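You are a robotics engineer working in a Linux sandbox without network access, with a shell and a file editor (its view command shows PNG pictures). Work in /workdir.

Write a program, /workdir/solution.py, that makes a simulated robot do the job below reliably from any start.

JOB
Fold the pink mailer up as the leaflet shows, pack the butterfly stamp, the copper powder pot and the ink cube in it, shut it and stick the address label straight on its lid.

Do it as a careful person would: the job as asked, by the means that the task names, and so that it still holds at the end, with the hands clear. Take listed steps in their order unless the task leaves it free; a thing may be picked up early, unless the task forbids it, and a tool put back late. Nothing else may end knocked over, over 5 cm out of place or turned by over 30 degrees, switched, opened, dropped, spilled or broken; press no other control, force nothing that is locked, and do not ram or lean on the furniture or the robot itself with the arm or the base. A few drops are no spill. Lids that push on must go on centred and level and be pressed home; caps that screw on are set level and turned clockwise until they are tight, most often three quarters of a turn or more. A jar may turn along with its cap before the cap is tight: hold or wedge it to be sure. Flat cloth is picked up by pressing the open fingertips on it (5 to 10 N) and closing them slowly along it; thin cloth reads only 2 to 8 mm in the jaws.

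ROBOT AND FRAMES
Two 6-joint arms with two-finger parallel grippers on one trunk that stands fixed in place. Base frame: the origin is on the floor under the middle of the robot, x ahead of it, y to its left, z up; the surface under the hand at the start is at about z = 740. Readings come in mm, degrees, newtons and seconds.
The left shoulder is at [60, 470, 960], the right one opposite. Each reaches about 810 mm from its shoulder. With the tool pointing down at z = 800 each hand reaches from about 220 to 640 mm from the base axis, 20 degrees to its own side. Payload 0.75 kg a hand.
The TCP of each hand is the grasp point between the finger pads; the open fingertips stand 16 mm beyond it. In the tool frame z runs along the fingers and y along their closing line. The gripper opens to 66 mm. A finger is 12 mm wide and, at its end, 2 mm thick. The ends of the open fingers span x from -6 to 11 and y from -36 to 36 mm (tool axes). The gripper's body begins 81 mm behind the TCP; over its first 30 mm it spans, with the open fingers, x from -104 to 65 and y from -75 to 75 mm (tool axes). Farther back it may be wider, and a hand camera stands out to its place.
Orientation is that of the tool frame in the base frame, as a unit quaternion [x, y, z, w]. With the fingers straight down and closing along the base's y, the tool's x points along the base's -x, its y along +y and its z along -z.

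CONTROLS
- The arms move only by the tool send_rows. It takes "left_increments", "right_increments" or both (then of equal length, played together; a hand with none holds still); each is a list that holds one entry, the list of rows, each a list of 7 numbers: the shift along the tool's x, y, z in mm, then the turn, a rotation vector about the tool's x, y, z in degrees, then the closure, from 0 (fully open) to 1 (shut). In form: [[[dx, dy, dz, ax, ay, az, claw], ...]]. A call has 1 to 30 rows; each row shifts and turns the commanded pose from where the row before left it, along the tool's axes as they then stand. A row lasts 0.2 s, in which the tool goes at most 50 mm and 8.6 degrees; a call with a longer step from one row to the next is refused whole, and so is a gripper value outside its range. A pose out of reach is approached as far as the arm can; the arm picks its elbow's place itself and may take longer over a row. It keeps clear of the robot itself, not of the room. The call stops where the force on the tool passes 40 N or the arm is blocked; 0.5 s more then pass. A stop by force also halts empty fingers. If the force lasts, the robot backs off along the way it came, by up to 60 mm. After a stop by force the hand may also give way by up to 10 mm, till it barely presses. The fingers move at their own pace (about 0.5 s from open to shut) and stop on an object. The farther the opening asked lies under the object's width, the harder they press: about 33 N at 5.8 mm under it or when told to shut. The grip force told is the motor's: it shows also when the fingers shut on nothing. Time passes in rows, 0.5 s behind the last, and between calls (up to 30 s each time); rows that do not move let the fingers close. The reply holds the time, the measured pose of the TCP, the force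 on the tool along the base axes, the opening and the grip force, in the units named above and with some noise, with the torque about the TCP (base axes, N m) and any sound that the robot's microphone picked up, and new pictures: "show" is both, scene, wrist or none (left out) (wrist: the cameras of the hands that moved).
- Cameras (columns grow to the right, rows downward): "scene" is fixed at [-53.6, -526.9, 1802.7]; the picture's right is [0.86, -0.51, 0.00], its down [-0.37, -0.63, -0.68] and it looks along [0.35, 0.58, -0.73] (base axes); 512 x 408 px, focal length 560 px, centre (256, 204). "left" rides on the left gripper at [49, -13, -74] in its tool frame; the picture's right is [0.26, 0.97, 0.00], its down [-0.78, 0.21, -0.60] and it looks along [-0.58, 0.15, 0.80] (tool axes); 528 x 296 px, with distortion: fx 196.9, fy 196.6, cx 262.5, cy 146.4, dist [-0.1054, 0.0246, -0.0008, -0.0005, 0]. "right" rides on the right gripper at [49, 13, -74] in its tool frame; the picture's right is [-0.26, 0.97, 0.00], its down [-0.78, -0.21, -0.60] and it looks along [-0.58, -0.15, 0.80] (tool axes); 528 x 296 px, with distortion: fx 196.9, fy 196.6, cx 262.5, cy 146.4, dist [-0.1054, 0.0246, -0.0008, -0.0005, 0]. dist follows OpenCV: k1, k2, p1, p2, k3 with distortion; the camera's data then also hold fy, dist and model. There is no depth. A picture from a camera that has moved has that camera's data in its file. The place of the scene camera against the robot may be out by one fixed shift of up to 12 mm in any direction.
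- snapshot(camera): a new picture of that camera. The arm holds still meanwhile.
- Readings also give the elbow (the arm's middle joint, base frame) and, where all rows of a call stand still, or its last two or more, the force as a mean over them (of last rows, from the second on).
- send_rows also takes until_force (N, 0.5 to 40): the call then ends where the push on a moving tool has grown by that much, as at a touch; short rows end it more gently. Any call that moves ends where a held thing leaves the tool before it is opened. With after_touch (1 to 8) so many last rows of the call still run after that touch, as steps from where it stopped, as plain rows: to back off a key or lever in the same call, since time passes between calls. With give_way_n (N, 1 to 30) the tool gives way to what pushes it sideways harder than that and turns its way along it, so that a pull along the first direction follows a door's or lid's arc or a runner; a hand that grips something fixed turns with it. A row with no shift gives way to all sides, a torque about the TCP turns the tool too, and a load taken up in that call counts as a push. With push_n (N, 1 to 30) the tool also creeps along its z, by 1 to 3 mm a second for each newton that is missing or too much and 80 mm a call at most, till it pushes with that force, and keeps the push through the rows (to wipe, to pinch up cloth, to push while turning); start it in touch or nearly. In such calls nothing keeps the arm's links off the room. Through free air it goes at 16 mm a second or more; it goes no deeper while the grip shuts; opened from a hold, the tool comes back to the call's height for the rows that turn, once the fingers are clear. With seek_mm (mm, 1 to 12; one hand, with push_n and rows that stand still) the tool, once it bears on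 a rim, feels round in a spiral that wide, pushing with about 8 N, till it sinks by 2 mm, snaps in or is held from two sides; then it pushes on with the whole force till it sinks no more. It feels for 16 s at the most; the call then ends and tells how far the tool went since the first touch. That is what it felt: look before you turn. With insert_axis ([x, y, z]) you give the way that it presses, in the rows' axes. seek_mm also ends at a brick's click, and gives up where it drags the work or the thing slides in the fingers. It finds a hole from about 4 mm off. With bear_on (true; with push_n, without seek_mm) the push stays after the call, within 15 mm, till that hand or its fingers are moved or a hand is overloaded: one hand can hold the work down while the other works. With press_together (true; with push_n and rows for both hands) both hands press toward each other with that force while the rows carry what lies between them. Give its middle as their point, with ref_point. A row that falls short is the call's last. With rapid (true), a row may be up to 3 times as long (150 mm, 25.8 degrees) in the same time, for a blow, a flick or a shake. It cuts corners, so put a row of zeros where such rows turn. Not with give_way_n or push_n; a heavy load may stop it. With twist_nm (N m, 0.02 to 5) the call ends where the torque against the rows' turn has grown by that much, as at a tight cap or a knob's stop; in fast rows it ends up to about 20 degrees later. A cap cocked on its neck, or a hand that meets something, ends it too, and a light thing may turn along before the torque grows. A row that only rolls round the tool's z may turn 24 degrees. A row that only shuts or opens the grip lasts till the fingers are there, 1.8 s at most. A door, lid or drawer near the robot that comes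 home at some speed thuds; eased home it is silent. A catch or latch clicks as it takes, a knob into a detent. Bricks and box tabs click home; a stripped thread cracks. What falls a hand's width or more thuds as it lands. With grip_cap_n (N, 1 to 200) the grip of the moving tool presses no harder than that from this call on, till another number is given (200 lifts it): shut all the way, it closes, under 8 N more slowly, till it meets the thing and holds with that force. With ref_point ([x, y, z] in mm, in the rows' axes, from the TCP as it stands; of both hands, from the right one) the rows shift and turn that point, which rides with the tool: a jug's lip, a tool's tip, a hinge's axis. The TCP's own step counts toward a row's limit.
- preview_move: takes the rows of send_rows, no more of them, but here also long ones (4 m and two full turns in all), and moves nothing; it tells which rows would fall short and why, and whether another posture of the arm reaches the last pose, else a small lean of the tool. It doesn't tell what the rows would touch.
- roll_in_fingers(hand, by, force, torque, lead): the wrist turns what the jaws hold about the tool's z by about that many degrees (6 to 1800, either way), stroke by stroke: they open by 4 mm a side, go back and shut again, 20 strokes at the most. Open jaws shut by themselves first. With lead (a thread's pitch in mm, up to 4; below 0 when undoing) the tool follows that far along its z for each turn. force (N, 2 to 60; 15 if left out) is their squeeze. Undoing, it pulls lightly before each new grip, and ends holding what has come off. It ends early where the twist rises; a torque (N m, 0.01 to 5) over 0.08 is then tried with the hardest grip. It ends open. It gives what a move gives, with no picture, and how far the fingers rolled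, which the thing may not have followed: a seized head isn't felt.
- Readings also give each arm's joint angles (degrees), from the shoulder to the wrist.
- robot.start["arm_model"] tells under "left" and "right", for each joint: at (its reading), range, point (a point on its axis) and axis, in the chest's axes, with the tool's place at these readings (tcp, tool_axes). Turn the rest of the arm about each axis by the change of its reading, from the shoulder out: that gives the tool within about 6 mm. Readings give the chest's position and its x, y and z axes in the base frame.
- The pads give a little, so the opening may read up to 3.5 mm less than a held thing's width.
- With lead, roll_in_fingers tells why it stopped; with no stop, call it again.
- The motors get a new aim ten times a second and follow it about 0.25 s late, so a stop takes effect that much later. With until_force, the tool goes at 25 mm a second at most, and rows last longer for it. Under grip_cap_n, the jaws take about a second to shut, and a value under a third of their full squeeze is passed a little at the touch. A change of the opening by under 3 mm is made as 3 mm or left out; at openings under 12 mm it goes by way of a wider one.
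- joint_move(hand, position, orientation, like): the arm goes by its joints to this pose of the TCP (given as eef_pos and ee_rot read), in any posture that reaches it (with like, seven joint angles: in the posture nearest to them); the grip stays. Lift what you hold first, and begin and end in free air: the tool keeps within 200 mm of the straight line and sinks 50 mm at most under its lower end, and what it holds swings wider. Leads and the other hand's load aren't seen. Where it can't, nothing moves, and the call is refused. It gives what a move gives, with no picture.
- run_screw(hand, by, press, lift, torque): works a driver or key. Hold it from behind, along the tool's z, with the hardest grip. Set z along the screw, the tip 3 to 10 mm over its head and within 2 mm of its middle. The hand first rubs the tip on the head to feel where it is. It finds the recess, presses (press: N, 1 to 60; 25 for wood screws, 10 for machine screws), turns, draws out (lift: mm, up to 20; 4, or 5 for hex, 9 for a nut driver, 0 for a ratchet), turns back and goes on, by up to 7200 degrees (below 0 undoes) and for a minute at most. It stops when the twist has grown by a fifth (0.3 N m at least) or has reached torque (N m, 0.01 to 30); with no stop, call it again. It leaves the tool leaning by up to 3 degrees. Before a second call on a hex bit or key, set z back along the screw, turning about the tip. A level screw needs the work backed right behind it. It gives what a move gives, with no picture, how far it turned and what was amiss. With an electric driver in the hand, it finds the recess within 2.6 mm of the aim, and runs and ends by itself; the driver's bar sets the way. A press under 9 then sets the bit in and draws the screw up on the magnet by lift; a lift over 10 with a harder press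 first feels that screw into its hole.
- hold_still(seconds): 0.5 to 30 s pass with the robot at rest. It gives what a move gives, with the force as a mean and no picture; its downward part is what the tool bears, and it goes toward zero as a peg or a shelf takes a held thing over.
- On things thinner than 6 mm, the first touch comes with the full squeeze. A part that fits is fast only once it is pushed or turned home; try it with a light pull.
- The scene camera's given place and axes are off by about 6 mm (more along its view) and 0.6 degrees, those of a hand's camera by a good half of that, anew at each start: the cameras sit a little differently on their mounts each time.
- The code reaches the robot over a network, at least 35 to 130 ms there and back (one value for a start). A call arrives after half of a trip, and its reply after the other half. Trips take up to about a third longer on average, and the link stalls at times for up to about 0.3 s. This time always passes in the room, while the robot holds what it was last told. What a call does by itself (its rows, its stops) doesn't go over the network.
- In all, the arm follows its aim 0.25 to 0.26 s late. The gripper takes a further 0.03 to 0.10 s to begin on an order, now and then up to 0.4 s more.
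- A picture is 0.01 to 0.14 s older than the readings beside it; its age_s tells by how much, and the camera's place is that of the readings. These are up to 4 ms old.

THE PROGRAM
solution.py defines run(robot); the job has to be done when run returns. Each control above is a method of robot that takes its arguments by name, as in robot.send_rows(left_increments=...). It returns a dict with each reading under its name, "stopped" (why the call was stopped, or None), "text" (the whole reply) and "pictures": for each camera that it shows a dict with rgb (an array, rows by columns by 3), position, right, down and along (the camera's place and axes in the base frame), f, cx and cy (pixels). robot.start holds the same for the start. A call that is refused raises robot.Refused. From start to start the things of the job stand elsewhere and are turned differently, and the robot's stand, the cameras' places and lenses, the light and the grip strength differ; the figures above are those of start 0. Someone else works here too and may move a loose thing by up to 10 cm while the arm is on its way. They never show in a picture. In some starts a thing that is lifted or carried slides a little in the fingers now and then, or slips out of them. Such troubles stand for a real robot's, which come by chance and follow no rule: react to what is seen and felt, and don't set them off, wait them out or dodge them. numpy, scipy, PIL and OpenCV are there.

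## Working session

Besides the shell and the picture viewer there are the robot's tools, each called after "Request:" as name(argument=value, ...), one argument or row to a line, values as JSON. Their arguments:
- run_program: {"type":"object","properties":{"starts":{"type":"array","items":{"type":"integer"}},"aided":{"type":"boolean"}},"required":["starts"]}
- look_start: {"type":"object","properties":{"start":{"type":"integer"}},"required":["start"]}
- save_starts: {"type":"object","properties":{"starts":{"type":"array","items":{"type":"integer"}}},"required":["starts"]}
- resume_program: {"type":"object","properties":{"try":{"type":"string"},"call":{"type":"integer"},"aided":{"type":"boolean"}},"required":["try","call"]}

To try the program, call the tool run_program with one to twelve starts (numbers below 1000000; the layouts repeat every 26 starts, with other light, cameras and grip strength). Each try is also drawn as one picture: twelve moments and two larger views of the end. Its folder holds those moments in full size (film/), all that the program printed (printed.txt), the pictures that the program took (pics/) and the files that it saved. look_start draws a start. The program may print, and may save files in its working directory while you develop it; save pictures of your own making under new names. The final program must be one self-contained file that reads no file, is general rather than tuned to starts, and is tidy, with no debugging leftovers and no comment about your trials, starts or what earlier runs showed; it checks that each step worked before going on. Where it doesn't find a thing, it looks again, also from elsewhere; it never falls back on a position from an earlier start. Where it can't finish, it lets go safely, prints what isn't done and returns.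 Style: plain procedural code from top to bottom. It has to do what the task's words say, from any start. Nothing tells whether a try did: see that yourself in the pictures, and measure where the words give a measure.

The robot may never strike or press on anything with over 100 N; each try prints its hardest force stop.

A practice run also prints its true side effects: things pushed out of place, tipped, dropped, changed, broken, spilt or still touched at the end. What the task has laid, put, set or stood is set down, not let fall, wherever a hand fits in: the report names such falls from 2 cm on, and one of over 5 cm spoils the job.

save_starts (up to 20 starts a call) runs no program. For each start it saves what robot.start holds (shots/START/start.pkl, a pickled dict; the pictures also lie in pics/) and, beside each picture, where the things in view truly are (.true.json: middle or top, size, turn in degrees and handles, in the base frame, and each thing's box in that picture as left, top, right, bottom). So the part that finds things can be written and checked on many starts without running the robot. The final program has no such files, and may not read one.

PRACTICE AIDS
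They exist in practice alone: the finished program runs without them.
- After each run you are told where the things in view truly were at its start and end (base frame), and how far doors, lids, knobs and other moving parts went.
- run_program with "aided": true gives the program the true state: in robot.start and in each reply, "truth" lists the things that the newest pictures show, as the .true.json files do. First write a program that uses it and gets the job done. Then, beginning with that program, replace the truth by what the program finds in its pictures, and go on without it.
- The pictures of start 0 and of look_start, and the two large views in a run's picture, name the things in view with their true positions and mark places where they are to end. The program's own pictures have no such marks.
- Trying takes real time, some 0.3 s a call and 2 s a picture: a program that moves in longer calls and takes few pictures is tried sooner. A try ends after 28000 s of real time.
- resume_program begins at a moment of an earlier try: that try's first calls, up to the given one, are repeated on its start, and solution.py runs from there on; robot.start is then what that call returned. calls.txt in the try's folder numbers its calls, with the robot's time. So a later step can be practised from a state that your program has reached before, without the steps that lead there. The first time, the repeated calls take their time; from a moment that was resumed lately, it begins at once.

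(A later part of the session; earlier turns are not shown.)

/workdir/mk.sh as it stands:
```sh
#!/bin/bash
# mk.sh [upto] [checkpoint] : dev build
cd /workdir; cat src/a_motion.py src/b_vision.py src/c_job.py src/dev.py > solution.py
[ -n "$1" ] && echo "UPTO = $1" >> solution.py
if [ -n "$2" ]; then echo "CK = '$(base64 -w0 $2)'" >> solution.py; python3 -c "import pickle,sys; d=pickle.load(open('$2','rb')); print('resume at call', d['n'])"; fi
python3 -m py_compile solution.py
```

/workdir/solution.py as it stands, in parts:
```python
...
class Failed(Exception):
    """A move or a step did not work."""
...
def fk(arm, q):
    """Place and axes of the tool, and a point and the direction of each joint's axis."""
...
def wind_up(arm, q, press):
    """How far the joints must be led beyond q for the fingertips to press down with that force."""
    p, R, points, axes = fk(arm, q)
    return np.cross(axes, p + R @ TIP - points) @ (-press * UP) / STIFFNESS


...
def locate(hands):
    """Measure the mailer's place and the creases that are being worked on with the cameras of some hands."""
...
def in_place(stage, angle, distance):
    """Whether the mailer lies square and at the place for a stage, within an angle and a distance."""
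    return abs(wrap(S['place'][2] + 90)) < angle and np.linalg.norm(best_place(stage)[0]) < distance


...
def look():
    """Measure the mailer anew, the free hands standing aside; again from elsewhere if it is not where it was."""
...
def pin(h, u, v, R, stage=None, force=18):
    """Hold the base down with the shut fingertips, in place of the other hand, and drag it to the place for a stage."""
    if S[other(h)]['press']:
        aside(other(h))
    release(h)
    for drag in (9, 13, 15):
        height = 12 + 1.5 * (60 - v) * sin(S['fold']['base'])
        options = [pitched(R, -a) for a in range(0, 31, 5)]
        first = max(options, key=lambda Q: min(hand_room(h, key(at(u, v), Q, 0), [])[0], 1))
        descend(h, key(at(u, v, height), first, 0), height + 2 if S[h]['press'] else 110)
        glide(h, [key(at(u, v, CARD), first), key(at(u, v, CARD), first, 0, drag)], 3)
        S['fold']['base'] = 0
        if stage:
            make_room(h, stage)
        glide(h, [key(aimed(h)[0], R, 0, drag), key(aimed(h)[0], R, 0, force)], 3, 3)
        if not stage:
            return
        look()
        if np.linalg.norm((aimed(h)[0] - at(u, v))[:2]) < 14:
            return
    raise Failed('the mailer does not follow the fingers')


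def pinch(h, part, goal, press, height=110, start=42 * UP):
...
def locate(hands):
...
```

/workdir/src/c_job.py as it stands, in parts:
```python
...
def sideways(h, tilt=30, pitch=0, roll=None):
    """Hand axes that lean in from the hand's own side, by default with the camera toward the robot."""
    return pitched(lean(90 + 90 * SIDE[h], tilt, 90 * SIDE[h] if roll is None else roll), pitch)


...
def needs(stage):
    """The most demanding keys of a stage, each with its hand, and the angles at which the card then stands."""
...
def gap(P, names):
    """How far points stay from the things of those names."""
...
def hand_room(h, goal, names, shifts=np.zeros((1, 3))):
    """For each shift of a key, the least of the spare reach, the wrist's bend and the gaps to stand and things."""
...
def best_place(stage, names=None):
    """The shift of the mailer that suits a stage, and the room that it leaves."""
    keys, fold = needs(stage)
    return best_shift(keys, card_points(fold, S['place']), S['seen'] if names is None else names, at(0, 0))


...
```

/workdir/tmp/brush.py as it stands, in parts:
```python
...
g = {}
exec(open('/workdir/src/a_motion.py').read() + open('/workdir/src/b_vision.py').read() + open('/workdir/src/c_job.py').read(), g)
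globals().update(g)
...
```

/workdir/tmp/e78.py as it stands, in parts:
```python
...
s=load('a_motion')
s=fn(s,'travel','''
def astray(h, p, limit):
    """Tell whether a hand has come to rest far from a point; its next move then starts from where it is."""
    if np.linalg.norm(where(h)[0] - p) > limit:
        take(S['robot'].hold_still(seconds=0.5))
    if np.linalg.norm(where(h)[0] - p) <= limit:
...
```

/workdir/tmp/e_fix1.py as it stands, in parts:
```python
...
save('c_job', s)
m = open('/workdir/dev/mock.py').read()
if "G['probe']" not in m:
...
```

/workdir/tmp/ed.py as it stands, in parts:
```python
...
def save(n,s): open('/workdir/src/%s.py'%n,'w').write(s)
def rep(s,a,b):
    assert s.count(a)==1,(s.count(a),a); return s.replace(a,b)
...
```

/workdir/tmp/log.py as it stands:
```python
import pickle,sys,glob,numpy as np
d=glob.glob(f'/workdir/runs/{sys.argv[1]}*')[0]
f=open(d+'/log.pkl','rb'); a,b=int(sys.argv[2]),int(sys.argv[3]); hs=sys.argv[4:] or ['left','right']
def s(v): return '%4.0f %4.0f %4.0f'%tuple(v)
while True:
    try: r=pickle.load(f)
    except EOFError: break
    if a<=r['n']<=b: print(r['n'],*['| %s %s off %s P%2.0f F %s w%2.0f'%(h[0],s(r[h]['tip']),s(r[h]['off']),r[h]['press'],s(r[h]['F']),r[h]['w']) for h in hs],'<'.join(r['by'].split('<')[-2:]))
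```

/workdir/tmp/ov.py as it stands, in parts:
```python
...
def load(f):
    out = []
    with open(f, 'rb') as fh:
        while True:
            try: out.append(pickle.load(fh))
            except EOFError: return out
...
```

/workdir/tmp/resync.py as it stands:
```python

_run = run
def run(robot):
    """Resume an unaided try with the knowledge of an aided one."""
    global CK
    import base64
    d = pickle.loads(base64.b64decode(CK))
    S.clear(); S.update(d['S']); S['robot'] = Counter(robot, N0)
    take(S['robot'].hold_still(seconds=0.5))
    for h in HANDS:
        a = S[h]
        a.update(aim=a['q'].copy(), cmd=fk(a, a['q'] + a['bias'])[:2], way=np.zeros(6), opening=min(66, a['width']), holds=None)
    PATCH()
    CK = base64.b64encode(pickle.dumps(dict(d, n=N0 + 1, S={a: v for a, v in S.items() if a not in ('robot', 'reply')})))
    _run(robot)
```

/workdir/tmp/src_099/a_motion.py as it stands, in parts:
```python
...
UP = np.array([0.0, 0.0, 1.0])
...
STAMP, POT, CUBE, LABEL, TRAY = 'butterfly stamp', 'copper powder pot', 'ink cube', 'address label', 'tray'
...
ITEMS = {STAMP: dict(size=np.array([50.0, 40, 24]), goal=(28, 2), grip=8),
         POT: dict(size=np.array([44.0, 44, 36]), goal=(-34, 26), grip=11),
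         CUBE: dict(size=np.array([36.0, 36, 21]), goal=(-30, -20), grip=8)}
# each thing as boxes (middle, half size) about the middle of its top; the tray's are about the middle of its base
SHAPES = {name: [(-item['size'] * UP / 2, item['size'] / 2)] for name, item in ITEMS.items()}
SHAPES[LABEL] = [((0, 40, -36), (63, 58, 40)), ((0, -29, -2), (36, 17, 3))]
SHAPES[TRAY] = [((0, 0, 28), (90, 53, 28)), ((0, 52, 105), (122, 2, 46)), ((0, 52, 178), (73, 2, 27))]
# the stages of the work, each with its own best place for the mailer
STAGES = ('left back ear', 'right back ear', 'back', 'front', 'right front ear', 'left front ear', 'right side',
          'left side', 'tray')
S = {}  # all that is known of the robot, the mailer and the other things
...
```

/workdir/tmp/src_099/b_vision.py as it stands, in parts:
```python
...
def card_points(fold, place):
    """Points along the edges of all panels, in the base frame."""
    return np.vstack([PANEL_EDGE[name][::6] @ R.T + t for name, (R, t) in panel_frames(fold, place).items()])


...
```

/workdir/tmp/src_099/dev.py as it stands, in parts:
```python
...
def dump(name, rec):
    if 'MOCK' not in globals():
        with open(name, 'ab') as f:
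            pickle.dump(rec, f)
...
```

```bash
cd /workdir && cut -c1-200 runs/102_start1040/notes.txt; python3 tmp/log.py 102_start1040 250 290 right
```

```text
 251 [381. 134. -83.] F=79 Rfe=90 B=35 Lfe=-34 Lbe=91 Rbe=91 | moved [-8.  2.  5.] err [-1.  0.  0.] B~35 F~87  | 
 252 [381. 134. -83.] F=79 Rfe=90 B=35 Lfe=-34 Lbe=91 Rbe=91 | moved [-0. -0.  0.] err [-1.  0.  0.] B~35 F~88  | 
 250 == 11 fold the left front ear
 260 [382. 119. -83.] F=79 Rfe=90 B=34 Rbe=91 Lfe=-33 Lbe=91 | moved [-8. 14.  0.] err [-0.  -0.  -0.1] B~35 F~79  | fold_front_ear:1685
 267 [381. 118. -82.] F=79 Rfe=90 B=34 Rbe=91 Lfe=-33 Lbe=91 | moved [-9. 13.  0.] err [-0.   0.  -0.3] B~35 F~79  | fold_front_ear:1685
 275 [382. 119. -82.] F=79 Rfe=90 B=34 Rbe=91 Lfe=-33 Lbe=91 | moved [-13.  19.  -0.] err [ 0.  -0.   0.1] B~35 F~79  | fold_front_ear:1685
 277 [382. 119. -82.] F=79 Rfe=90 B=34 Rbe=91 Lfe=-33 Lbe=90 | moved [-0.  0. -0.] err [ 0.  -0.   0.1] B~35 F~79  | 
 284 [384. 120. -83.] F=79 Rfe=90 B=34 Rbe=91 Lfe=-33 Lbe=90 | moved [-11.  20.  -1.] err [ 0.  -1.   0.2] B~35 F~79  | fold_front_ear:1685
 291 [385. 120. -83.] F=79 Rfe=90 B=34 Rbe=91 Lfe=-33 Lbe=90 | moved [-5. 15. -0.] err [-0. -0.  0.] B~35 F~79  | fold_front_ear:1685
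 299 [386. 121. -83.] F=79 Rfe=90 B=34 Rbe=91 Lfe=-33 Lbe=90 | moved [-4. 16. -0.] err [-0.   0.  -0.1] B~35 F~78  | fold_front_ear:1685
 301 [386. 121. -83.] F=79 Rfe=90 B=34 Rbe=91 Lfe=-33 Lbe=90 | moved [0. 0. 0.] err [-0.   0.  -0.1] B~35 F~78  | 
 310 [385. 121. -83.] F=79 Rfe=90 B=34 Rbe=91 Lfe=-33 Lbe=90 | moved [-5. 16.  0.] err [0.  0.  0.1] B~35 F~79  | fold_front_ear:1685
 319 [385. 120. -83.] F=79 Rfe=90 B=34 Rbe=91 Lfe=-33 Lbe=90 | moved [-5. 15.  0.] err [-0.  -0.   0.2] B~35 F~79  | fold_front_ear:1685
 326 [385. 120. -83.] F=79 Rfe=90 B=34 Rbe=91 Lfe=-33 Lbe=90 | moved [-5. 15.  0.] err [ 1.  -0.   0.3] B~35 F~79  | fold_front_ear:1685
 328 [385. 120. -83.] F=79 Rfe=90 B=34 Rbe=91 Lfe=-33 Lbe=90 | moved [-0. -0. -0.] err [ 1.  -0.   0.2] B~35 F~79  | 
250 | r  145  -95  201 off   -4   -8    1 P 0 F  -12    6   -0 w66 
251 | r  140  -99  202 off    0   -1    0 P 0 F   -7    6   -2 w66 pin<fold_front_ear:1685
252 | r  141 -100  202 off    0   -1    1 P 0 F   -6    5   -1 w66 pin<fold_front_ear:1685
253 | r    4  -34  113 off    2   -3    3 P 0 F   16  -13   -0 w 0 pin<fold_front_ear:1685
254 | r   -1  -28   17 off   -1    1    5 P 0 F   -1   -0    2 w 0 pin<fold_front_ear:1685
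255 | r    4  -32    6 off    4   -3   -6 P 0 F   17  -13    3 w 0 pin<fold_front_ear:1685
256 | r    1  -30   11 off    1   -1   -1 P 0 F  -17   13   -6 w 0 pin<fold_front_ear:1685
257 | r    1  -28    4 off    1    1    2 P 9 F    6   -3   14 w 0 pin<fold_front_ear:1685
258 | r   25  -27    5 off   -5   -4    2 P 9 F  -16   11    1 w 0 pin<fold_front_ear:1685
259 | r   -4  -33    5 off   -4   -4    2 P18 F   -2   -0   20 w 0 pin<fold_front_ear:1685
261 | r   12  -26   12 off   -3   -3   -2 P 0 F  -15   12   -7 w 0 pin<fold_front_ear:1685
262 | r    1  -30   16 off    1   -1    2 P 0 F   15  -12    4 w 0 pin<fold_front_ear:1685
263 | r    1  -30   12 off    1   -0   -0 P 0 F   13  -11    3 w 0 pin<fold_front_ear:1685
264 | r   -0  -27    5 off   -0    2    2 P13 F  -15   12   18 w 0 pin<fold_front_ear:1685
265 | r   11  -28    5 off   -4   -5    2 P13 F  -18   12    7 w 0 pin<fold_front_ear:1685
266 | r   -4  -34    5 off   -4   -5    2 P18 F   -5    1   24 w 0 pin<fold_front_ear:1685
268 | r   16  -28    6 off    2   -6   -7 P 0 F    2   -2   -4 w 0 pin<fold_front_ear:1685
269 | r   -2  -27   18 off   -2    2    4 P 0 F   16  -12    3 w 0 pin<fold_front_ear:1685
270 | r   -1  -28   13 off   -1    1    1 P 0 F   -3    2    4 w 0 pin<fold_front_ear:1685
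271 | r   -0  -30   11 off   -0   -1   -1 P 0 F    6   -5    2 w 0 pin<fold_front_ear:1685
272 | r   -1  -29    4 off   -1    0    2 P15 F   -8    7   22 w 0 pin<fold_front_ear:1685
273 | r   14  -26    5 off   -6   -9    2 P15 F  -14    8   10 w 0 pin<fold_front_ear:1685
274 | r   -6  -38    5 off   -6   -9    2 P18 F    6   -9   22 w 0 pin<fold_front_ear:1685
276 | r   15  -27    5 off   -6   -8    2 P18 F   -9    4   25 w 0 
278 | r   21  -21   12 off    0   -3   -2 P 0 F  -14   12   -8 w 0 pin<fold_front_ear:1685
279 | r   -0  -28   18 off   -1    1    4 P 0 F   16  -13    3 w 0 pin<fold_front_ear:1685
280 | r   -0  -29   12 off   -1   -0    1 P 0 F   -4    3    3 w 0 pin<fold_front_ear:1685
281 | r   -1  -29    4 off   -1    0    2 P 9 F   -2    2   15 w 0 pin<fold_front_ear:1685
282 | r   16  -23    5 off   -5   -5    2 P 9 F  -14   10    4 w 0 pin<fold_front_ear:1685
283 | r   -5  -34    5 off   -5   -5    2 P18 F  -18   14   22 w 0 pin<fold_front_ear:1685
285 | r   20  -24   11 off   -1   -3   -3 P 0 F  -14   12   -6 w 0 pin<fold_front_ear:1685
286 | r   -0  -30   16 off   -0   -0    2 P 0 F   17  -13    3 w 0 pin<fold_front_ear:1685
287 | r   -0  -30   12 off   -0   -1    0 P 0 F   16  -14    3 w 0 pin<fold_front_ear:1685
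288 | r   -0  -29    5 off   -0   -0    2 P13 F   -1    1   19 w 0 pin<fold_front_ear:1685
289 | r   10  -29    5 off   -6   -4    2 P13 F  -17   10    6 w 0 pin<fold_front_ear:1685
290 | r   -6  -33    5 off   -6   -4    2 P18 F  -11    5   20 w 0 pin<fold_front_ear:1685
```

```bash
cd /workdir && sed -n '/^def card_points/,/^def [a-z_]*(/p' src/b_vision.py; cat > tmp/q1040.py <<'EOF'
import pickle, numpy as np, sys
src = ''.join(open('src/%s.py' % n).read() for n in ('a_motion', 'b_vision', 'c_job'))
exec(src)
np.set_printoptions(precision=1, suppress=True)
d = pickle.load(open('runs/101_start1040/ck_10.pkl', 'rb'))
S.update(d['S'])
print(S['seen'], S['near'], S['far'], S['gauge'])
for place in ([381, 134, -83], [382, 119, -83], [390, 105, -83], [388, 132, -88]):
    S['place'] = np.array(place, float)
    keys, fold = needs('left front ear')
    card = card_points(fold, S['place'])
    print(place, best_place('left front ear'), 'card gap', {n: round(gap(card, [n]).min()) for n in S['seen']}, [hand_room(h, k, S['seen'])[0].round() for h, k in keys], [hand_room(h, k, [])[0].round() for h, k in keys])
EOF
python3 tmp/q1040.py; ls runs/102_start1040/pics
```

```text
def card_points(fold, place):
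    """Points along the edges of all panels, in the base frame."""
    return np.vstack([PANEL_EDGE[name][::6] @ R.T + t for name, (R, t) in panel_frames(fold, place).items()])


# ---------------------------------------------------------------- cameras and colours

def view(h):
{'butterfly stamp': (array([546. , 395.4, 764. ]), np.float64(32.51606240624806)), 'copper powder pot': (array([275.4, 420.7, 776. ]), np.float64(1.8850905444152553)), 'ink cube': (array([352.1, 414.3, 761. ]), np.float64(131.31214967711557)), 'address label': (array([ 467.4, -136.5,  815. ]), np.float64(307.1365823369576))} 218.18164056435955 584.2892897049209 (array([328., 163., -86.]), array([328.9, 165.4, -86. ]))
[381, 134, -83] (array([  9., -29.,   0.]), np.float64(-2.3999999999999773)) card gap {'butterfly stamp': 99, 'copper powder pot': 74, 'ink cube': 54, 'address label': 12} [np.float64(-11.0), np.float64(22.0), np.float64(35.0), np.float64(-19.0)] [np.float64(-11.0), np.float64(22.0), np.float64(35.0), np.float64(-19.0)]
[382, 119, -83] (array([  8., -14.,   0.]), np.float64(-2.3999999999999773)) card gap {'butterfly stamp': 99, 'copper powder pot': 89, 'ink cube': 69, 'address label': 0} [np.float64(-10.0), np.float64(22.0), np.float64(35.0), np.float64(-8.0)] [np.float64(-10.0), np.float64(22.0), np.float64(35.0), np.float64(-8.0)]
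[390, 105, -83] (array([0., 0., 0.]), np.float64(-2.3999999999999773)) card gap {'butterfly stamp': 99, 'copper powder pot': 99, 'ink cube': 84, 'address label': -2} [np.float64(-2.0), np.float64(23.0), np.float64(35.0), np.float64(-1.0)] [np.float64(-2.0), np.float64(23.0), np.float64(35.0), np.float64(-1.0)]
[388, 132, -88] (array([ -3., -17.,   0.]), np.float64(-0.42159284651756934)) card gap {'butterfly stamp': 99, 'copper powder pot': 80, 'ink cube': 58, 'address label': 12} [np.float64(4.0), np.float64(26.0), np.float64(39.0), np.float64(-16.0)] [np.float64(4.0), np.float64(26.0), np.float64(39.0), np.float64(-16.0)]
293_right.json
293_right.png
295_right.json
295_right.png
296_right.json
296_right.png
307_left.json
307_left.png
315_left.json
315_left.png
323_left.json
323_left.png
325_left.json
325_left.png
332_left.json
332_left.png
340_left.json
340_left.png
348_left.json
348_left.png
350_left.json
350_left.png
360_left.json
360_left.png
369_left.json
369_left.png
377_left.json
377_left.png
379_left.json
379_left.png
```

View /workdir/runs/102_start1040/film.png

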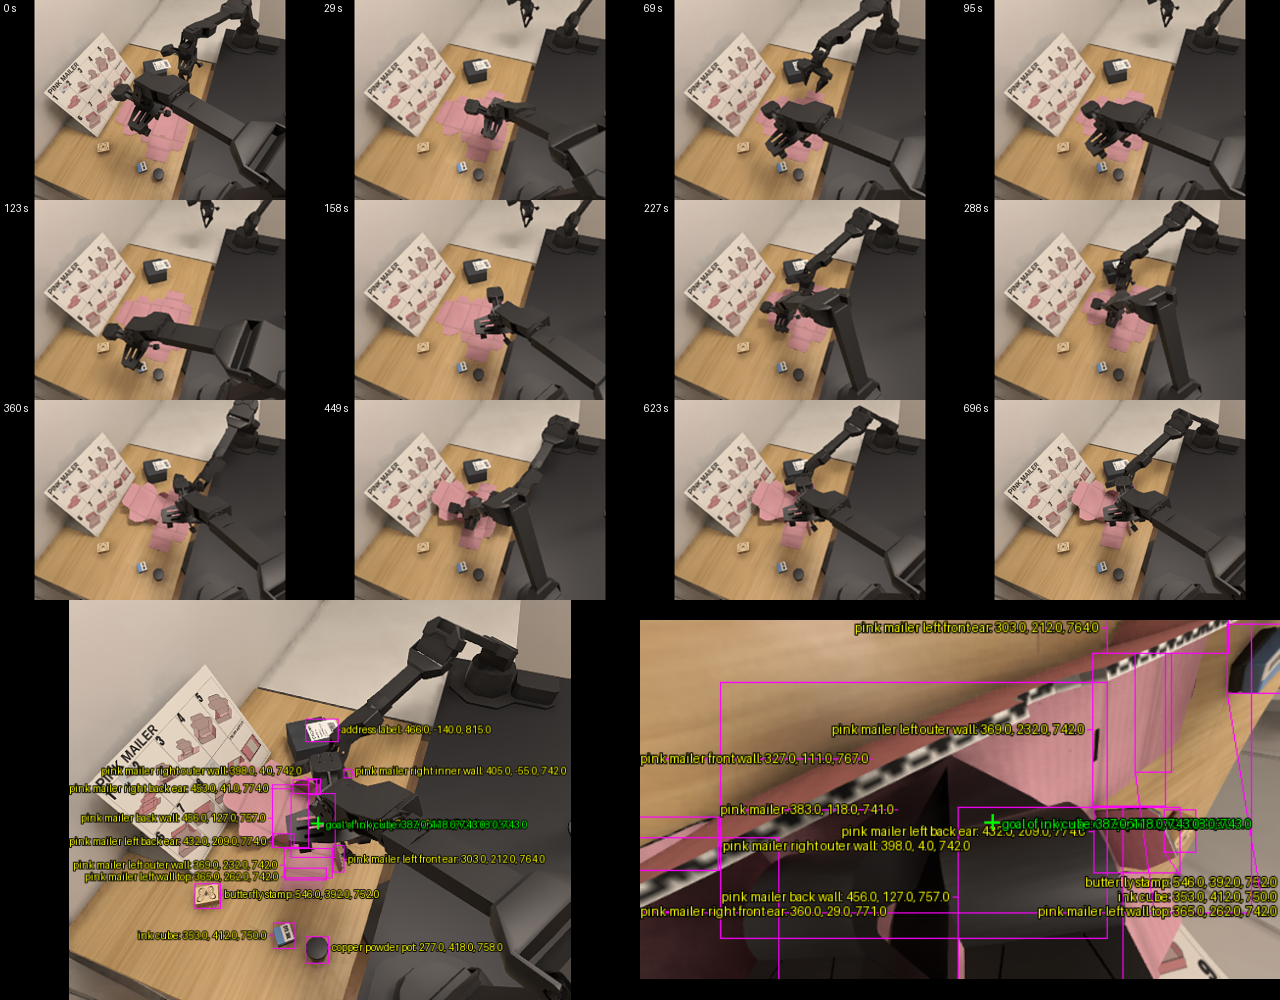

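```bash
cd /workdir && cat dev/mock.py; ls shots | tr '\n' ' '; grep -n "SHAPES\|gap(" src/*.py
```

```text
"""Kinematic stand-in: python3 dev/mock.py START...; checks reach and clearances only."""
import sys, pickle, json, glob, numpy as np, os, cv2
from scipy.spatial.transform import Rotation
src=''.join(open(os.environ.get('SRC','/workdir/src')+'/%s.py'%n).read() for n in ('a_motion','b_vision','c_job','dev'))
V=int(os.environ.get('V',0))
def one(sn):
    start=pickle.load(open(f'/workdir/shots/{sn}/start.pkl','rb'))
    T={}
    for f in glob.glob(f'/workdir/shots/{sn}/pics/*.true.json'):
        for t in json.load(open(f))['things']: T[t['name']]=t
    start['truth']=list(T.values())
    G={'__name__':'sol'}; exec(compile(src,'solution.py','exec'),G); S=G['S']
    GRID={}
    for n,(_,_,_,o) in G['PANELS'].items():
        o=np.array(o,np.float32); g=[(u,v,0) for u in np.arange(o[:,0].min(),o[:,0].max(),9) for v in np.arange(o[:,1].min(),o[:,1].max(),9) if cv2.pointPolygonTest(o,(float(u),float(v)),False)>0]
        GRID[n]=np.array(g+[(*p,0) for p in G['edge_points'](np.vstack([o,o[:1]]),6)[0]])
    out=[]; seenbad={}
    class R:
        Refused=RuntimeError
        def __init__(s): s.start=start; s.r=dict(start,text='t: 0 click'); s.n=0; s.pics=0; s.sum=0.0
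        def send_rows(s,**k):
            s.n+=1; r=dict(s.r)
            for h in ('left','right'):
                rows=k.get(h+'_increments')
                if not rows: continue
                assert len(rows[0])<=30; s.sum+=np.abs(rows[0]).sum()
                for w in rows[0]: assert np.linalg.norm(w[:3])<=50 and np.linalg.norm(w[3:6])<=8.6 and 0<=w[6]<=1
                arm=S[h]; q=arm['aim']; p,Rm=G['fk'](arm,q)[:2]
                r[h+'_eef_pos']=list(p); r[h+'_ee_rot']=list(Rotation.from_matrix(Rm).as_quat()); r[h+'_joint angles']=list(np.insert(np.degrees(q),2,0))
                by=G['callers'](); w=66*(1-rows[0][-1][6]); n=len(rows[0])
                if w<0.1 and ('pinch' in by or 'fold_wing' in by or 0<s.r[h+'_gripper_width']==2.5): w=2.5+3*('fold_wing' in by)
                if w<0.1 and ('roll_side' in by or 'latch' in by): w=8.4
                if w<0.1 and ('pick_up' in by and by.startswith('grip') or S['carrying'] and h=='left'): w=40
                r[h+'_gripper_width']=w
            r['t']+=0.2*n+0.5; s.r=r; return r
        def snapshot(s,camera): s.pics+=1; return dict(s.r,pictures=start['pictures'])
    play=G['play']
    def checked(paths,free=False,**kw):
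        for h,path in paths.items():
            o=G['other'](h); worst={}
            po,Ro=G['fk'](S[o],S[o]['aim'])[:2]; Bo=G['hand_balls'](o,S[o]['opening']); Po=po+Bo[:,:3]@Ro.T
            frames=G['panel_frames'](S['fold'],S['place']) if 'place' in S and V>1 else {}; keep=[2,3]+list(range(6,18))
            by=G['callers']().replace('checked<','')
            last=S[h]['aim']
            for i,(q,w,_) in enumerate(path):
                if len(paths)>1: po,Ro=G['fk'](S[o],paths[o][i][0])[:2]; Po=po+Bo[:,:3]@Ro.T
                p,Rm=G['fk'](S[h],q)[:2]
                B=G['hand_balls'](h,w); P=p+B[:,:3]@Rm.T
                d={'stand':(np.hypot(np.maximum(P[:,0]-180,0),np.maximum(P[:,2]-833,0))-B[:,3]).min()-6,'table':(P[8:,2]-740-B[8:,3]).min(),
                   'jump':25-np.degrees(np.abs(q-last).max()),'q6':175-abs(np.degrees(q[5]))}
                last=q
                d['other']=(np.linalg.norm(P[:,None]-Po,axis=2)-B[:,3:]-Bo[:,3]).min()
                if 'far' in S: d['leaflet']=(S['far']+15-(P[:,0]+B[:,3]-0.6*(P[:,2]-740)))[np.abs(P[:,1]-T['pink mailer']['centre'][1])<230].min(initial=99)
                for n in S['seen']:
                    if not(('pack' in by or 'clear_space' in by) and n==cur[0] or 'label' in by and n=='address label'): d[n.split()[-1]]=(G['gap'](P,[n])-B[:,3]).min()
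                for n,(Q,t) in frames.items():
                    if n!='base': d[n]=(np.linalg.norm((GRID[n]@Q.T+t)[:,None]-P[keep],axis=2)-B[keep,3]).min()+3
                for k,v in d.items(): worst[k]=min(worst.get(k,99),v)
            if V and worst['jump']<3: print(by,np.degrees([S[h]['aim']]+[x[0] for x in path])[:,3:].round().tolist())
            for k,v in worst.items():
                if v<(0 if k=='other' else 3) and not (k=='stamp' and v>-1):
                    kk=(by.split('<')[-1] if V else by.split('<')[-1].split(':')[0],h[0],k); seenbad[kk]=min(seenbad.get(kk,99),round(v))
        return play(paths,free,**kw)
    G['play']=checked
    cur=[None]; pick=G['pick_up']
    def pick_up(name):
        cur[0]=name
        if 'clear_space' in G['callers'](): out.append('MOVE '+name.split()[-1])
        return pick(name)
    G['pick_up']=pick_up
    ds=G['descend']
    def descend(h,goal,height=110.0):
        if G['callers']().startswith('descend<cross'):
            out.append('%s%d/%d'%('c' if S['carrying'] else 'e',height,sys._getframe(1).f_locals['risk'](height)-0.5*height))
        return ds(h,goal,height)
    G['descend']=descend
    mr=G['make_room']
    def make_room(h,stage):
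        mr(h,stage); (V or G['best_place'](stage)[1]<5) and out.append('%s(%d,%d|%d)'%(G['short'](stage).replace('left','L').replace('right','R'),*S['place'][:2],G['best_place'](stage)[1]))
    G['make_room']=make_room
    att=G['attempt']
    def attempt(what,act,*a,tries):
        def named(*b): return act(*b)
        return att(what,act,*a,tries=tries)
    G['MOCK']=True; G['probe']=lambda t: out.append(t) if t.startswith(('to ','turn ')) else None
    def callers():
        f,names=sys._getframe(1),[]
        while f:
            names.append('%s:%d'%(f.f_code.co_name,f.f_lineno) if f.f_back and f.f_back.f_code.co_name=='counted' else f.f_code.co_name); f=f.f_back
        return '<'.join(n for n in names[:names.index('counted')] if n not in ('take','play','send','g','checked','send_rows','<dictcomp>')) if 'counted' in names else ''
    G['callers']=callers
    rb=R(); G['print']=lambda *a: out.append('\n   !! '+' '.join(map(str,a))[:150]) if not a[0].startswith(('ended','FAILED step 27')) else None
    G['run'](rb)
    print('%2d'%sn,' '.join(out),'calls',rb.n,'t',round(rb.r['t']),'sum %.4f'%rb.sum)
    if seenbad: print('     ',', '.join('%s %s %s %d'%(*k,v) for k,v in seenbad.items()))
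os.chdir('/workdir/tmp')
for a in sys.argv[1:]: one(int(a))
0 1 10 1022 11 12 13 14 15 16 17 18 19 2 20 2000 2001 2002 2003 2004 2005 2006 2007 2008 2009 2010 2011 2012 2013 2014 2015 2016 2017 2018 2019 2020 2021 2022 2023 2024 2025 2026 2027 2028 2029 2030 2031 2032 2033 2034 2035 2036 2037 2038 21 22 23 24 25 3 4 5 6 7 8 9 src/a_motion.py:38:SHAPES = {name: [(-item['size'] * UP / 2, item['size'] / 2)] for name, item in ITEMS.items()}
src/a_motion.py:39:SHAPES[LABEL] = [((0, 40, -36), (63, 58, 40)), ((0, -29, -2), (36, 17, 3))]
src/a_motion.py:40:SHAPES[TRAY] = [((0, 0, 28), (90, 53, 28)), ((0, 52, 105), (122, 2, 46)), ((0, 52, 178), (73, 2, 27))]
src/c_job.py:176:def gap(P, names):
src/c_job.py:181:        for middle, half in SHAPES[name]:
src/c_job.py:205:    return np.min([585 - span, bend - 2, (np.minimum(stand, gap(P, names)) - r).min(1)], axis=0)
src/c_job.py:213:                  + [gap(card + f * shifts[:, None], names).min(1) + 8 * (f < 1) for f in (0.5, 1)], axis=0)
src/c_job.py:472:        room = (gap(np.array([p + balls[:, :3] @ R.T for p, R in poses]), others(name)) - balls[:, 3]).min(1)
src/c_job.py:502:        if merit < 0 and S['latched'] and gap(top, [TRAY]) < 95:
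src/c_job.py:567:        if (gap(P, [name]) - r).min() > 6:
```

```bash
cd /workdir && sed -n '900,$p' src/c_job.py
```

```text
def latch_side(h):
    """Squeeze and press a rolled side until its tab has clicked home."""
    if not rolled(h) and not roll_side(h):
        return False
    if not S['clicked']:
        descend(h, wall_key(h, 36), 75)
        grip(h, 0)
        press_side(h)
        look()
    if not (S['clicked'] and rolled(h)):
        return False
    lock(dict.fromkeys(side_creases(h), 90))
    lock({'base': 0, 'front': 88.5, 'back': 88.5, h + ' front ear': 88, h + ' back ear': 88})
    if h == 'right':
        let_go('left', 22, 12)
        look()
    return True


# ---------------------------------------------------------------- packing and shutting

def place_tray():
    """Slide the tray to where it is packed, shut and labelled."""
    h = 'right'
    for _ in range(3):
        if not S[h]['holds']:
            look()
            if in_place('tray', 7, 16):
                return True
            pinch(h, 'wall', wall_key(h, 36), 8, 75)
        make_room(h, 'tray')
        let_go(h)
    return False


def free_place(name):
    """Where a thing stands best in the tray: clear of the wings, the tuck flap, the back wall and what is packed."""
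    u, v = np.mgrid[-48:49:2, -26:31:2].reshape(2, -1)
    (u0, v0), half = ITEMS[name]['goal'], ITEMS[name]['size'][0] / 2
    room = np.min([68 - half - abs(u), 54 - half - v, 44 - half + v], axis=0)
    for packed in S['packed']:
        du, dv = np.abs([u, v] - np.reshape(S['goals'][packed], (2, 1))) - ITEMS[packed]['size'][0] / 2
        fingers = 8 * (dv < 14)  # they stand on either side in u
        room = np.minimum(room, np.maximum(du - half - fingers, dv - half))
    i = np.argmax(np.minimum(room, 6) - 0.05 * np.hypot(u - u0, v - v0))
    return float(u[i]), float(v[i])


def pack(name):
    """Carry a thing round to the left of the tray, in over its wall, and stand it in its place."""
    h, height = 'left', ITEMS[name]['grip'] + 84
    if not in_tray(name):
        if not place_tray():
            return False
        u, v = S['goals'][name] = free_place(name)
        gate = key(at(-220, -45, height), packed_key(name)[1])
        descend(h, gate)
        turned = pick_up(name)
        cross(name, gate)
        locate(['right'])
        goal = packed_key(name)
        glide(h, [key(at(u, -25, height), goal[1]), over(goal, height - 10)], 15, 7, True)
        set_down(goal)
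        S['seen'][name] = at(u, v, CARD + ITEMS[name]['size'][2]), S['place'][2] + 90 + turned
        glide(h, [key(at(u, -20, 90), goal[1], 66)], 15, 7, True)
        found = spot(name, h)
        glide(h, [gate], 20, 7, True)
        locate(['right'])
        if not (found or search(name)) or not in_tray(name):
            return False
    S['goals'][name] = local(S['seen'].pop(name)[0])[:2]  # from now on it goes where the tray goes
    S['packed'].append(name)
    return True


def hold_lid(h):
    """Have a hand hold the upright lid: the left one from over its flat wing, the right one by the bent tuck flap."""
    if S[h]['holds']:
        return look()
    if not place_tray():
        raise Failed('the tray is not in its place')
    if h == 'left':
        pinch(h, 'lid', key(at(-47, LID, 106), sideways(h, 50, roll=180), 66), 8, 225)
    else:
        tuck = S['fold']['tuck']
        R = lean(90, tuck, -90)
        pinch(h, 'tuck flap', key(at(10, LID, 154.6) - 14 * R[:, 2], R, 40), 8, 200, -50 * R[:, 2])
    for _ in range(2):  # follow the lid, should it sink
        p, R = aimed(h)
        glide(h, [key(np.r_[p[:2], min(p[2], where(h)[0][2])], R, None, 10)], 3)


def fold_wing(h):
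    """Carry a wing round onto the upright lid and squeeze the two together, so that it springs back to square."""
    hold_lid(other(h))
    probe('held')
    descend(h, wing_key(h, -40, 38), 170)
    glide(h, [wing_key(h, a, np.interp(a, (60, 110, 165), (37, 30, 28))) for a in np.r_[-15:166:15, 175]])
    grip(h, 0)
    probe(h + ' wing')
    both = S[h]['width'] > 3.5
    glide(h, [wing_key(h, a, r) for a, r in ((175, 28), (150, 29), (120, 30), (90, 30), (55, 36), (40, 60))], 8)
    rise(h, 170)
    if both:
        S['fold'][h + ' wing'] = 94
    if both and h == 'left':
        release('right')
    return both


def fold_tuck_flap():
    """Push the tuck flap over near its edge, following the lid as that gives way with the hand that holds it."""
    h, o = 'right', 'left'
    hold_lid(o)
    descend(h, tuck_key(-35, 42), 225)
    glide(h, [tuck_key(a, 38) for a in (-15, 0, 15, 30)])
    along = heading(S['place'][2] + 90)
    for _ in range(12):
        tip = where(h)[0] - 1.4 * ((where(o)[0] - at(0, 51)) @ along) * along
        _, v, z = local(tip) - [0, LID, 154.6]
        angle = np.degrees(np.arctan2(-v, z))
        probe('%.0f r%.0f' % (angle, np.hypot(v, z)))
        if angle > 97 or np.linalg.norm(aimed(h)[0] - where(h)[0]) > 24:
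            break
        goal, R = tuck_key(min(angle + 24, 112), 38)[:2]
        glide(h, [key(aimed(h)[0] + 0.8 * (goal - tip), R)], 4)
    glide(h, [tuck_key(a, r) for a, r in ((90, 44), (60, 46), (40, 50), (20, 70))], 8)
    S['fold']['tuck'] = 55
    release(o)
    look()
    return S['fold']['tuck'] > 38


def on_wall(limit):
    """Whether the left fingertips press on top of the left wall, within a limit of its middle."""
    u, _, z = local(where('left')[0])
    return S['left']['press'] > 0 and abs(u + 84.5) < limit and z > 51


def hold_tray():
    """Hold the tray down on top of its left wall, out of the lid's way, and drag it back to its place if need be."""
    h = 'left'
    for _ in range(8):
        look()
        if not on_wall(4):
            p, R = at(-84, 5, 56), sideways(h, 35)
            descend(h, key(p + 12 * UP, R, 0), 130)
            glide(h, [key(p, R), key(p, R, 0, 20)], 3)
        elif in_place('tray', 180, 30):
            return
        else:
            make_room(h, 'tray')
            rise(h)
    raise Failed('the fingers do not stay on the wall')


def shut_lid():
    """Break the lid's crease, then bring the lid down with one finger on it and one holding the tuck flap in."""
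    h, o = 'right', 'left'
    span = np.array([cos(28), sin(28)])

    def on_flap(lid, tuck, lead):
        return vee_key(on_tuck(lid, tuck, 33), on_tuck(lid, tuck, 33) + 40 * span, lead)

    def on_both(lid, tuck, depth, lead):
        return vee_key(on_tuck(lid, tuck, depth), on_lid(lid, 76), lead)

    def on_top(lid, radius, lead=(0, 0), press=0):
        return vee_key(on_lid(lid, radius) - 60 * span, on_lid(lid, radius), lead, press)

    hold_tray()
    clear = vee_key(np.array([-20, 146]), np.array([-20, 146]) + 10 * span)
    if S['fold']['lid'] < 30:
        descend(h, key(at(130, 82, 140), lid_key(0)[1], 0), 140)
        glide(h, [lid_key(-19)], 15, free=True)
        glide(h, [lid_key(a) for a in range(0, 81, 10)], 7)
        probe('lid80')
        glide(h, [lid_key(a) for a in (65, 50, 36)] + [clear], 8)
        S['fold']['lid'] = 40
        if not on_wall(9):
            return False
    else:
        descend(h, clear, 200)
    glide(h, [on_flap(38, 50, (0, 0))], 8)
    glide(h, [on_flap(48, 55, (0, -2)), on_flap(55, 64, (1, -3)), on_flap(56, 80, (4, -3)),
              on_both(55, 98, 32, (7, -2)), on_both(55, 109, 31, (9, -2)), on_both(65, 108, 30, (9, -3)),
              on_both(76, 106, 25, (9, -4))], 4)
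    probe('vee')
    glide(h, [on_top(78, 80, (0, -4))], 2)
    glide(h, [on_top(90, 82, (0, -2)), on_top(90, 82, press=12)], 3)
    home = where(h)[0][2] < aimed(h)[0][2] + 3
    rise(h, 130)
    rise(o, 130)
    S['fold'].update(lid=90, tuck=90)
    look()
    if not home or min(S['fold']['lid'], S['fold']['tuck']) < 77:
        return False
    lock({'lid': 90, 'tuck': 90, 'left wing': 90, 'right wing': 90})
    return True


# ---------------------------------------------------------------- the label

def label_key(y, z, width, tilt):
    """The right hand's lower fingertip at a place along the label in the feeder."""
    middle, yaw = S['seen'][LABEL]
    return key(middle + y * heading(yaw + 90) + z * UP, hand_axes(yaw + 90, tilt, -90), width, finger=1)


def take_label():
    """Pinch the end of the label that stands out of the feeder and peel it off."""
    h = 'right'
    look()
    lifts = np.outer(range(0, 91, 15), UP)
    room = {tilt: hand_room(h, label_key(-62, -12, 40, tilt), [], lifts).min() for tilt in range(30, 55, 3)}
    tilt = max(room, key=lambda t: min(room[t], 9) - 0.2 * abs(t - 45))
    descend(h, label_key(-66, 45, 40, tilt), 170)
    if not spot(LABEL, h):
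        search(LABEL)
        return False
    descend(h, label_key(-62, -12, 40, tilt), 100)
    glide(h, [label_key(-36 - (45 - tilt) / 5, -12, 40, tilt)], 4)
    glide(h, [label_key(-33, -6, 25, tilt), label_key(-32, 0, 8, tilt)], 2)
    grip(h, 0)
    glide(h, [label_key(y, z, 0, tilt) for y, z in ((-30, 20), (-35, 45), (-60, 80))], 3)
    middle, yaw = S['seen'][LABEL]
    score, top, turn = match(view(h), LABEL, middle, 16)
    return score < 0.5 or np.linalg.norm(top - middle) > 7 or abs(wrap(turn - yaw)) > 15


def stick_label():
    """Set the label's far end on the lid, lay it down toward the front and press it on all over."""
    h, o = 'right', 'left'
    R = sideways(o, 30)
    descend(h, over(lay_key(52, 74), 130), 150)
    settle(h, over(lay_key(52, 74), 122))
    glide(h, [lay_key(a, r) for a, r in ((52, 74), (48, 73.8), (40, 73.5), (30, 73), (20, 72.5), (12, 72), (6, 72))], 3)
    descend(o, key(at(LABEL_U, 35, 70), R, 0))
    glide(o, [key(at(LABEL_U, 35, 56), R), key(at(LABEL_U, 35, 56), R, 0, 4)], 3)
    glide(h, [lay_key(6, 72, 16), lay_key(4, 72, 16, 12), lay_key(6, 72, 16, 24)], 2)
    aside(h)
    for u, v in [(u, v) for v in (30, 0, -30) for u in (0, -22, 22)]:
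        here, p = aimed(o)[0], at(LABEL_U + u, v, 56)
        glide(o, [key(here, R), key(here + 10 * UP, R), key(p + 10 * UP, R), key(p, R), key(p, R, 0, 5)], 4)
    park(o)
    found = inspect(LABEL, h, at(LABEL_U, 0, 56))
    park(h)
    top, yaw = S['seen'][LABEL]
    return found and np.linalg.norm(top - at(LABEL_U, 0, 56)) < 16 and abs(wrap(yaw - S['place'][2])) < 6


# ---------------------------------------------------------------- the job

def steps():
    """Each step in order: its name, how often to try it, the creases that it moves, its function and the arguments."""
    todo = [('find the blank', 4, [], survey),
            ('find the things to pack', 2, [], search, *ITEMS),
            ('find the label', 2, [], search, LABEL),
            ('clear a space for folding', 3, [], clear_space),
            ('turn the blank', 16, [], turn_blank),
            ('fold the left back ear', 3, ['left back ear'], fold_back_ear, 'left'),
            ('fold the right back ear', 3, ['right back ear'], fold_back_ear, 'right'),
            ('fold the back wall', 4, ['back'], fold_back_wall),
            ('lift the front wall', 3, ['base', 'back', 'front'], start_front_wall),
            ('fold the front wall', 4, ['back', 'front', 'left front ear', 'right front ear'], fold_front_wall),
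            ('fold the right front ear', 3, ['back', 'front', 'right front ear'], fold_front_ear, 'right'),
            ('fold the left front ear', 3, ['back', 'front', 'left front ear'], fold_front_ear, 'left'),
            ('set the mailer square', 4, ['base', 'back', 'front'], square_up)]
    for h, creases in (('right', side_creases('right') + ['back', 'front']), ('left', side_creases('left'))):
        todo += [('crease the %s side' % h, 3, creases, crease_side, h),
                 ('roll the %s side over' % h, 4, creases, roll_side, h),
                 ('latch the %s side' % h, 4, creases, latch_side, h)]
    todo += [('pack the ' + name, 4, [], pack, name) for name in ITEMS]
    return todo + [('fold the right wing', 3, ['lid'], fold_wing, 'right'),
                   ('fold the tuck flap', 3, ['lid', 'tuck'], fold_tuck_flap),
                   ('fold the left wing', 3, ['lid', 'tuck'], fold_wing, 'left'),
                   ('shut the lid', 4, ['lid', 'tuck'], shut_lid),
                   ('take the label', 3, [], take_label),
                   ('stick the label on', 1, [], stick_label)]


def run(robot):
    """Do the job; where a step cannot be done, let go and tell what is left."""
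    setup(robot)
    todo = steps()
    try:
        while todo:
            what, tries, S['creases'], act, *args = todo[0]
            attempt(what, act, *args, tries=tries)
            todo.pop(0)
    except (Failed, robot.Refused) as trouble:
        print('Stopped: %s. Not done: %s.' % (trouble, '; '.join(step[0] for step in todo)))
        for h in sorted(HANDS, key=lambda h: S[h]['press']):
            back_off(h)
```

```bash
cd /workdir && cat > tmp/dumpS.py <<'EOF'
import re
s = open('/workdir/dev/mock.py').read()
s = s.replace("G['run'](rb)", "G['UPTO']=4; G['run'](rb); pickle.dump({a: v for a, v in S.items() if a not in ('robot','reply')}, open('/workdir/tmp/S_%d.pkl' % sn, 'wb'))")
exec(s)
EOF
(python3 tmp/dumpS.py $(seq 0 12) > tmp/d1.txt &  python3 tmp/dumpS.py $(seq 13 25) > tmp/d2.txt; wait); cut -c1-150 tmp/d1.txt tmp/d2.txt | grep -v '^    ' | awk '{printf "%s ", $1}'
cat > tmp/rooms.py <<'EOF'
import pickle, numpy as np, sys, os
src = ''.join(open(os.environ.get('SRC', 'src') + '/%s.py' % n).read() for n in ('a_motion', 'b_vision', 'c_job'))
exec(src)
DEEP = dict(SHAPES)
for n, it in ITEMS.items(): DEEP[n] = [((0, 0, -99), np.r_[it['size'][:2] / 2, 99])]
DEEP[LABEL] = [((0, 40, -96), (63, 58, 100)), ((0, -29, -2), (36, 17, 3))]
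for sn in range(26):
    S.clear(); S.update(pickle.load(open('tmp/S_%d.pkl' % sn, 'rb')))
    p0 = S['place'].copy(); out = []
    for yaw in (-97, -90, -83):
        S['place'] = np.r_[p0[:2], yaw]
        for stage in STAGES:
            if stage in ('right side', 'left side', 'tray'):
                if yaw != -90: continue
            shift, room = best_place(stage)
            S['place'][:2] += shift[:2]
            keys, fold = needs(stage)
            keep = SHAPES; SHAPES = DEEP
            g = gap(card_points(fold, S['place']), S['seen']).min()
            SHAPES = keep
            if min(room, g) < 0:
                out.append('%d %s (%d,%d) card %.0f hands %s' % (yaw, ''.join(w[0] for w in stage.split()), *S['place'][:2], g, [int(round(hand_room(h, k, S['seen'])[0])) for h, k in keys]))
    if out: print(sn, '; '.join(out))
EOF
echo; python3 tmp/rooms.py
```

```text
0 1 2 3 4 5 6 7 !! 8 9 10 11 12 13 14 15 !! 16 17 18 19 20 21 22 23 24 25 
0 -90 t (385,50) card 0 hands [50, 36, 44, 49, 26, 33, 0, 10, 36, 56, 3]; -83 lfe (390,105) card -14 hands [-2, 23, 35, -1]
5 -97 b (355,45) card 0 hands [0, 27]
7 -97 b (315,0) card 63 hands [0, -2]
8 -97 b (315,0) card -16 hands [0, -2]
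15 -97 b (315,55) card 77 hands [37, -2]
16 -97 b (315,0) card 54 hands [0, -2]
19 -97 b (315,125) card 44 hands [61, -2]
```

```bash
cd /workdir && grep -A1 -h '^ 7 \|^15 ' tmp/d1.txt tmp/d2.txt | cut -c1-700; cat tmp/ed.py; python3 - <<'EOF'
p='/workdir/src/a_motion.py'
s=open(p).read()
old="""# each thing as boxes (middle, half size) about the middle of its top; the tray's are about the middle of its base
SHAPES = {name: [(-item['size'] * UP / 2, item['size'] / 2)] for name, item in ITEMS.items()}
SHAPES[LABEL] = [((0, 40, -36), (63, 58, 40)), ((0, -29, -2), (36, 17, 3))]
"""
new="""# each thing as boxes (middle, half size) about the middle of its top; the tray's are about the middle of its base.
# They reach far into the table, so that an overlap with the flat card is measured sideways.
SHAPES = {name: [(-100 * UP, np.r_[item['size'][:2] / 2, 100])] for name, item in ITEMS.items()}
SHAPES[LABEL] = [((0, 40, -96), (63, 58, 100)), ((0, -29, -2), (36, 17, 3))]
"""
assert old in s
open(p,'w').write(s.replace(old,new))
EOF
python3 tmp/rooms.py
```

```text
 7 turn 50 from -25 v 50 reach 126 turn 50 from -25 v 50 reach 126 turn 50 from -25 v 50 reach 126 turn 50 from -31 v 50 reach 117 turn 14 from -1 v 50 reach 117 
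   !! step 4 (turn the blank) took 6 tries calls 93 t 293 sum 22494.9760
--
15 turn -50 from 31 v 50 reach 126 turn -50 from 25 v 50 reach 126 turn -50 from 25 v 50 reach 126 turn -50 from 19 v 50 reach 126 turn -38 from 19 v 50 reach 117 
   !! step 4 (turn the blank) took 6 tries calls 94 t 296 sum 22850.8441
import re
def load(n): return open('/workdir/src/%s.py'%n).read()
def save(n,s): open('/workdir/src/%s.py'%n,'w').write(s)
def rep(s,a,b):
    assert s.count(a)==1,(s.count(a),a); return s.replace(a,b)
def fn(s,name,new):
    """replace a top-level function"""
    m=re.search(r'^def %s\(.*?(?=^\S|\Z)'%name,s[:],re.S|re.M) 
    i=s.index('def %s('%name) if s.startswith('def %s('%name) else s.index('\ndef %s('%name)+1
    m=re.compile(r'^\S',re.M).search(s,s.index('\n',i)+1); j=m.start() if m else len(s)
    return s[:i]+(new.strip('\n')+'\n\n\n' if new.strip() else '')+s[j:]
0 -90 t (385,50) card 0 hands [50, 36, 44, 49, 26, 33, 0, 10, 36, 56, 3]; -83 lfe (385,115) card -3 hands [-7, 22, 35, -6]
5 -97 b (355,45) card 0 hands [0, 27]
7 -97 b (315,0) card 63 hands [0, -2]
8 -97 b (315,-10) card -7 hands [-7, -2]
15 -97 b (315,55) card 77 hands [37, -2]
16 -97 b (315,0) card 54 hands [0, -2]
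19 -97 b (315,125) card 44 hands [61, -2]
```

```bash
cd /workdir && python3 - <<'EOF'
import sys; sys.path.insert(0,'tmp')
from ed import *
s=load('c_job')
s=rep(s,"""            return
    raise Failed('the mailer does not follow the fingers')
""","""            return
    if not in_place(stage, 180, 25):
        raise Failed('the mailer does not follow the fingers')
    pin(h, u, v, R, None, force)  # it stops only a little short of its place: work on it there
    look()
""")
save('c_job',s)
EOF
cat > tmp/patch1040.py <<'EOF'
N0 = 249
def PATCH():
    S['left']['press'] = 18
    S['left']['cmd'] = fk(S['left'], S['left']['q'] + S['left']['bias'] + wind_up(S['left'], S['left']['q'], 18))[:2]
    locate(['right'])
    locate(['right'])
EOF
./mk.sh 12 runs/101_start1040/ck_10.pkl && cat tmp/resync.py tmp/patch1040.py >> solution.py && echo "SHAPES[LABEL] = [((0, 40, -36), (63, 58, 40)), ((0, -29, -2), (36, 17, 3))]" >> solution.py && python3 -m py_compile solution.py
```

```text
resume at call 260
```

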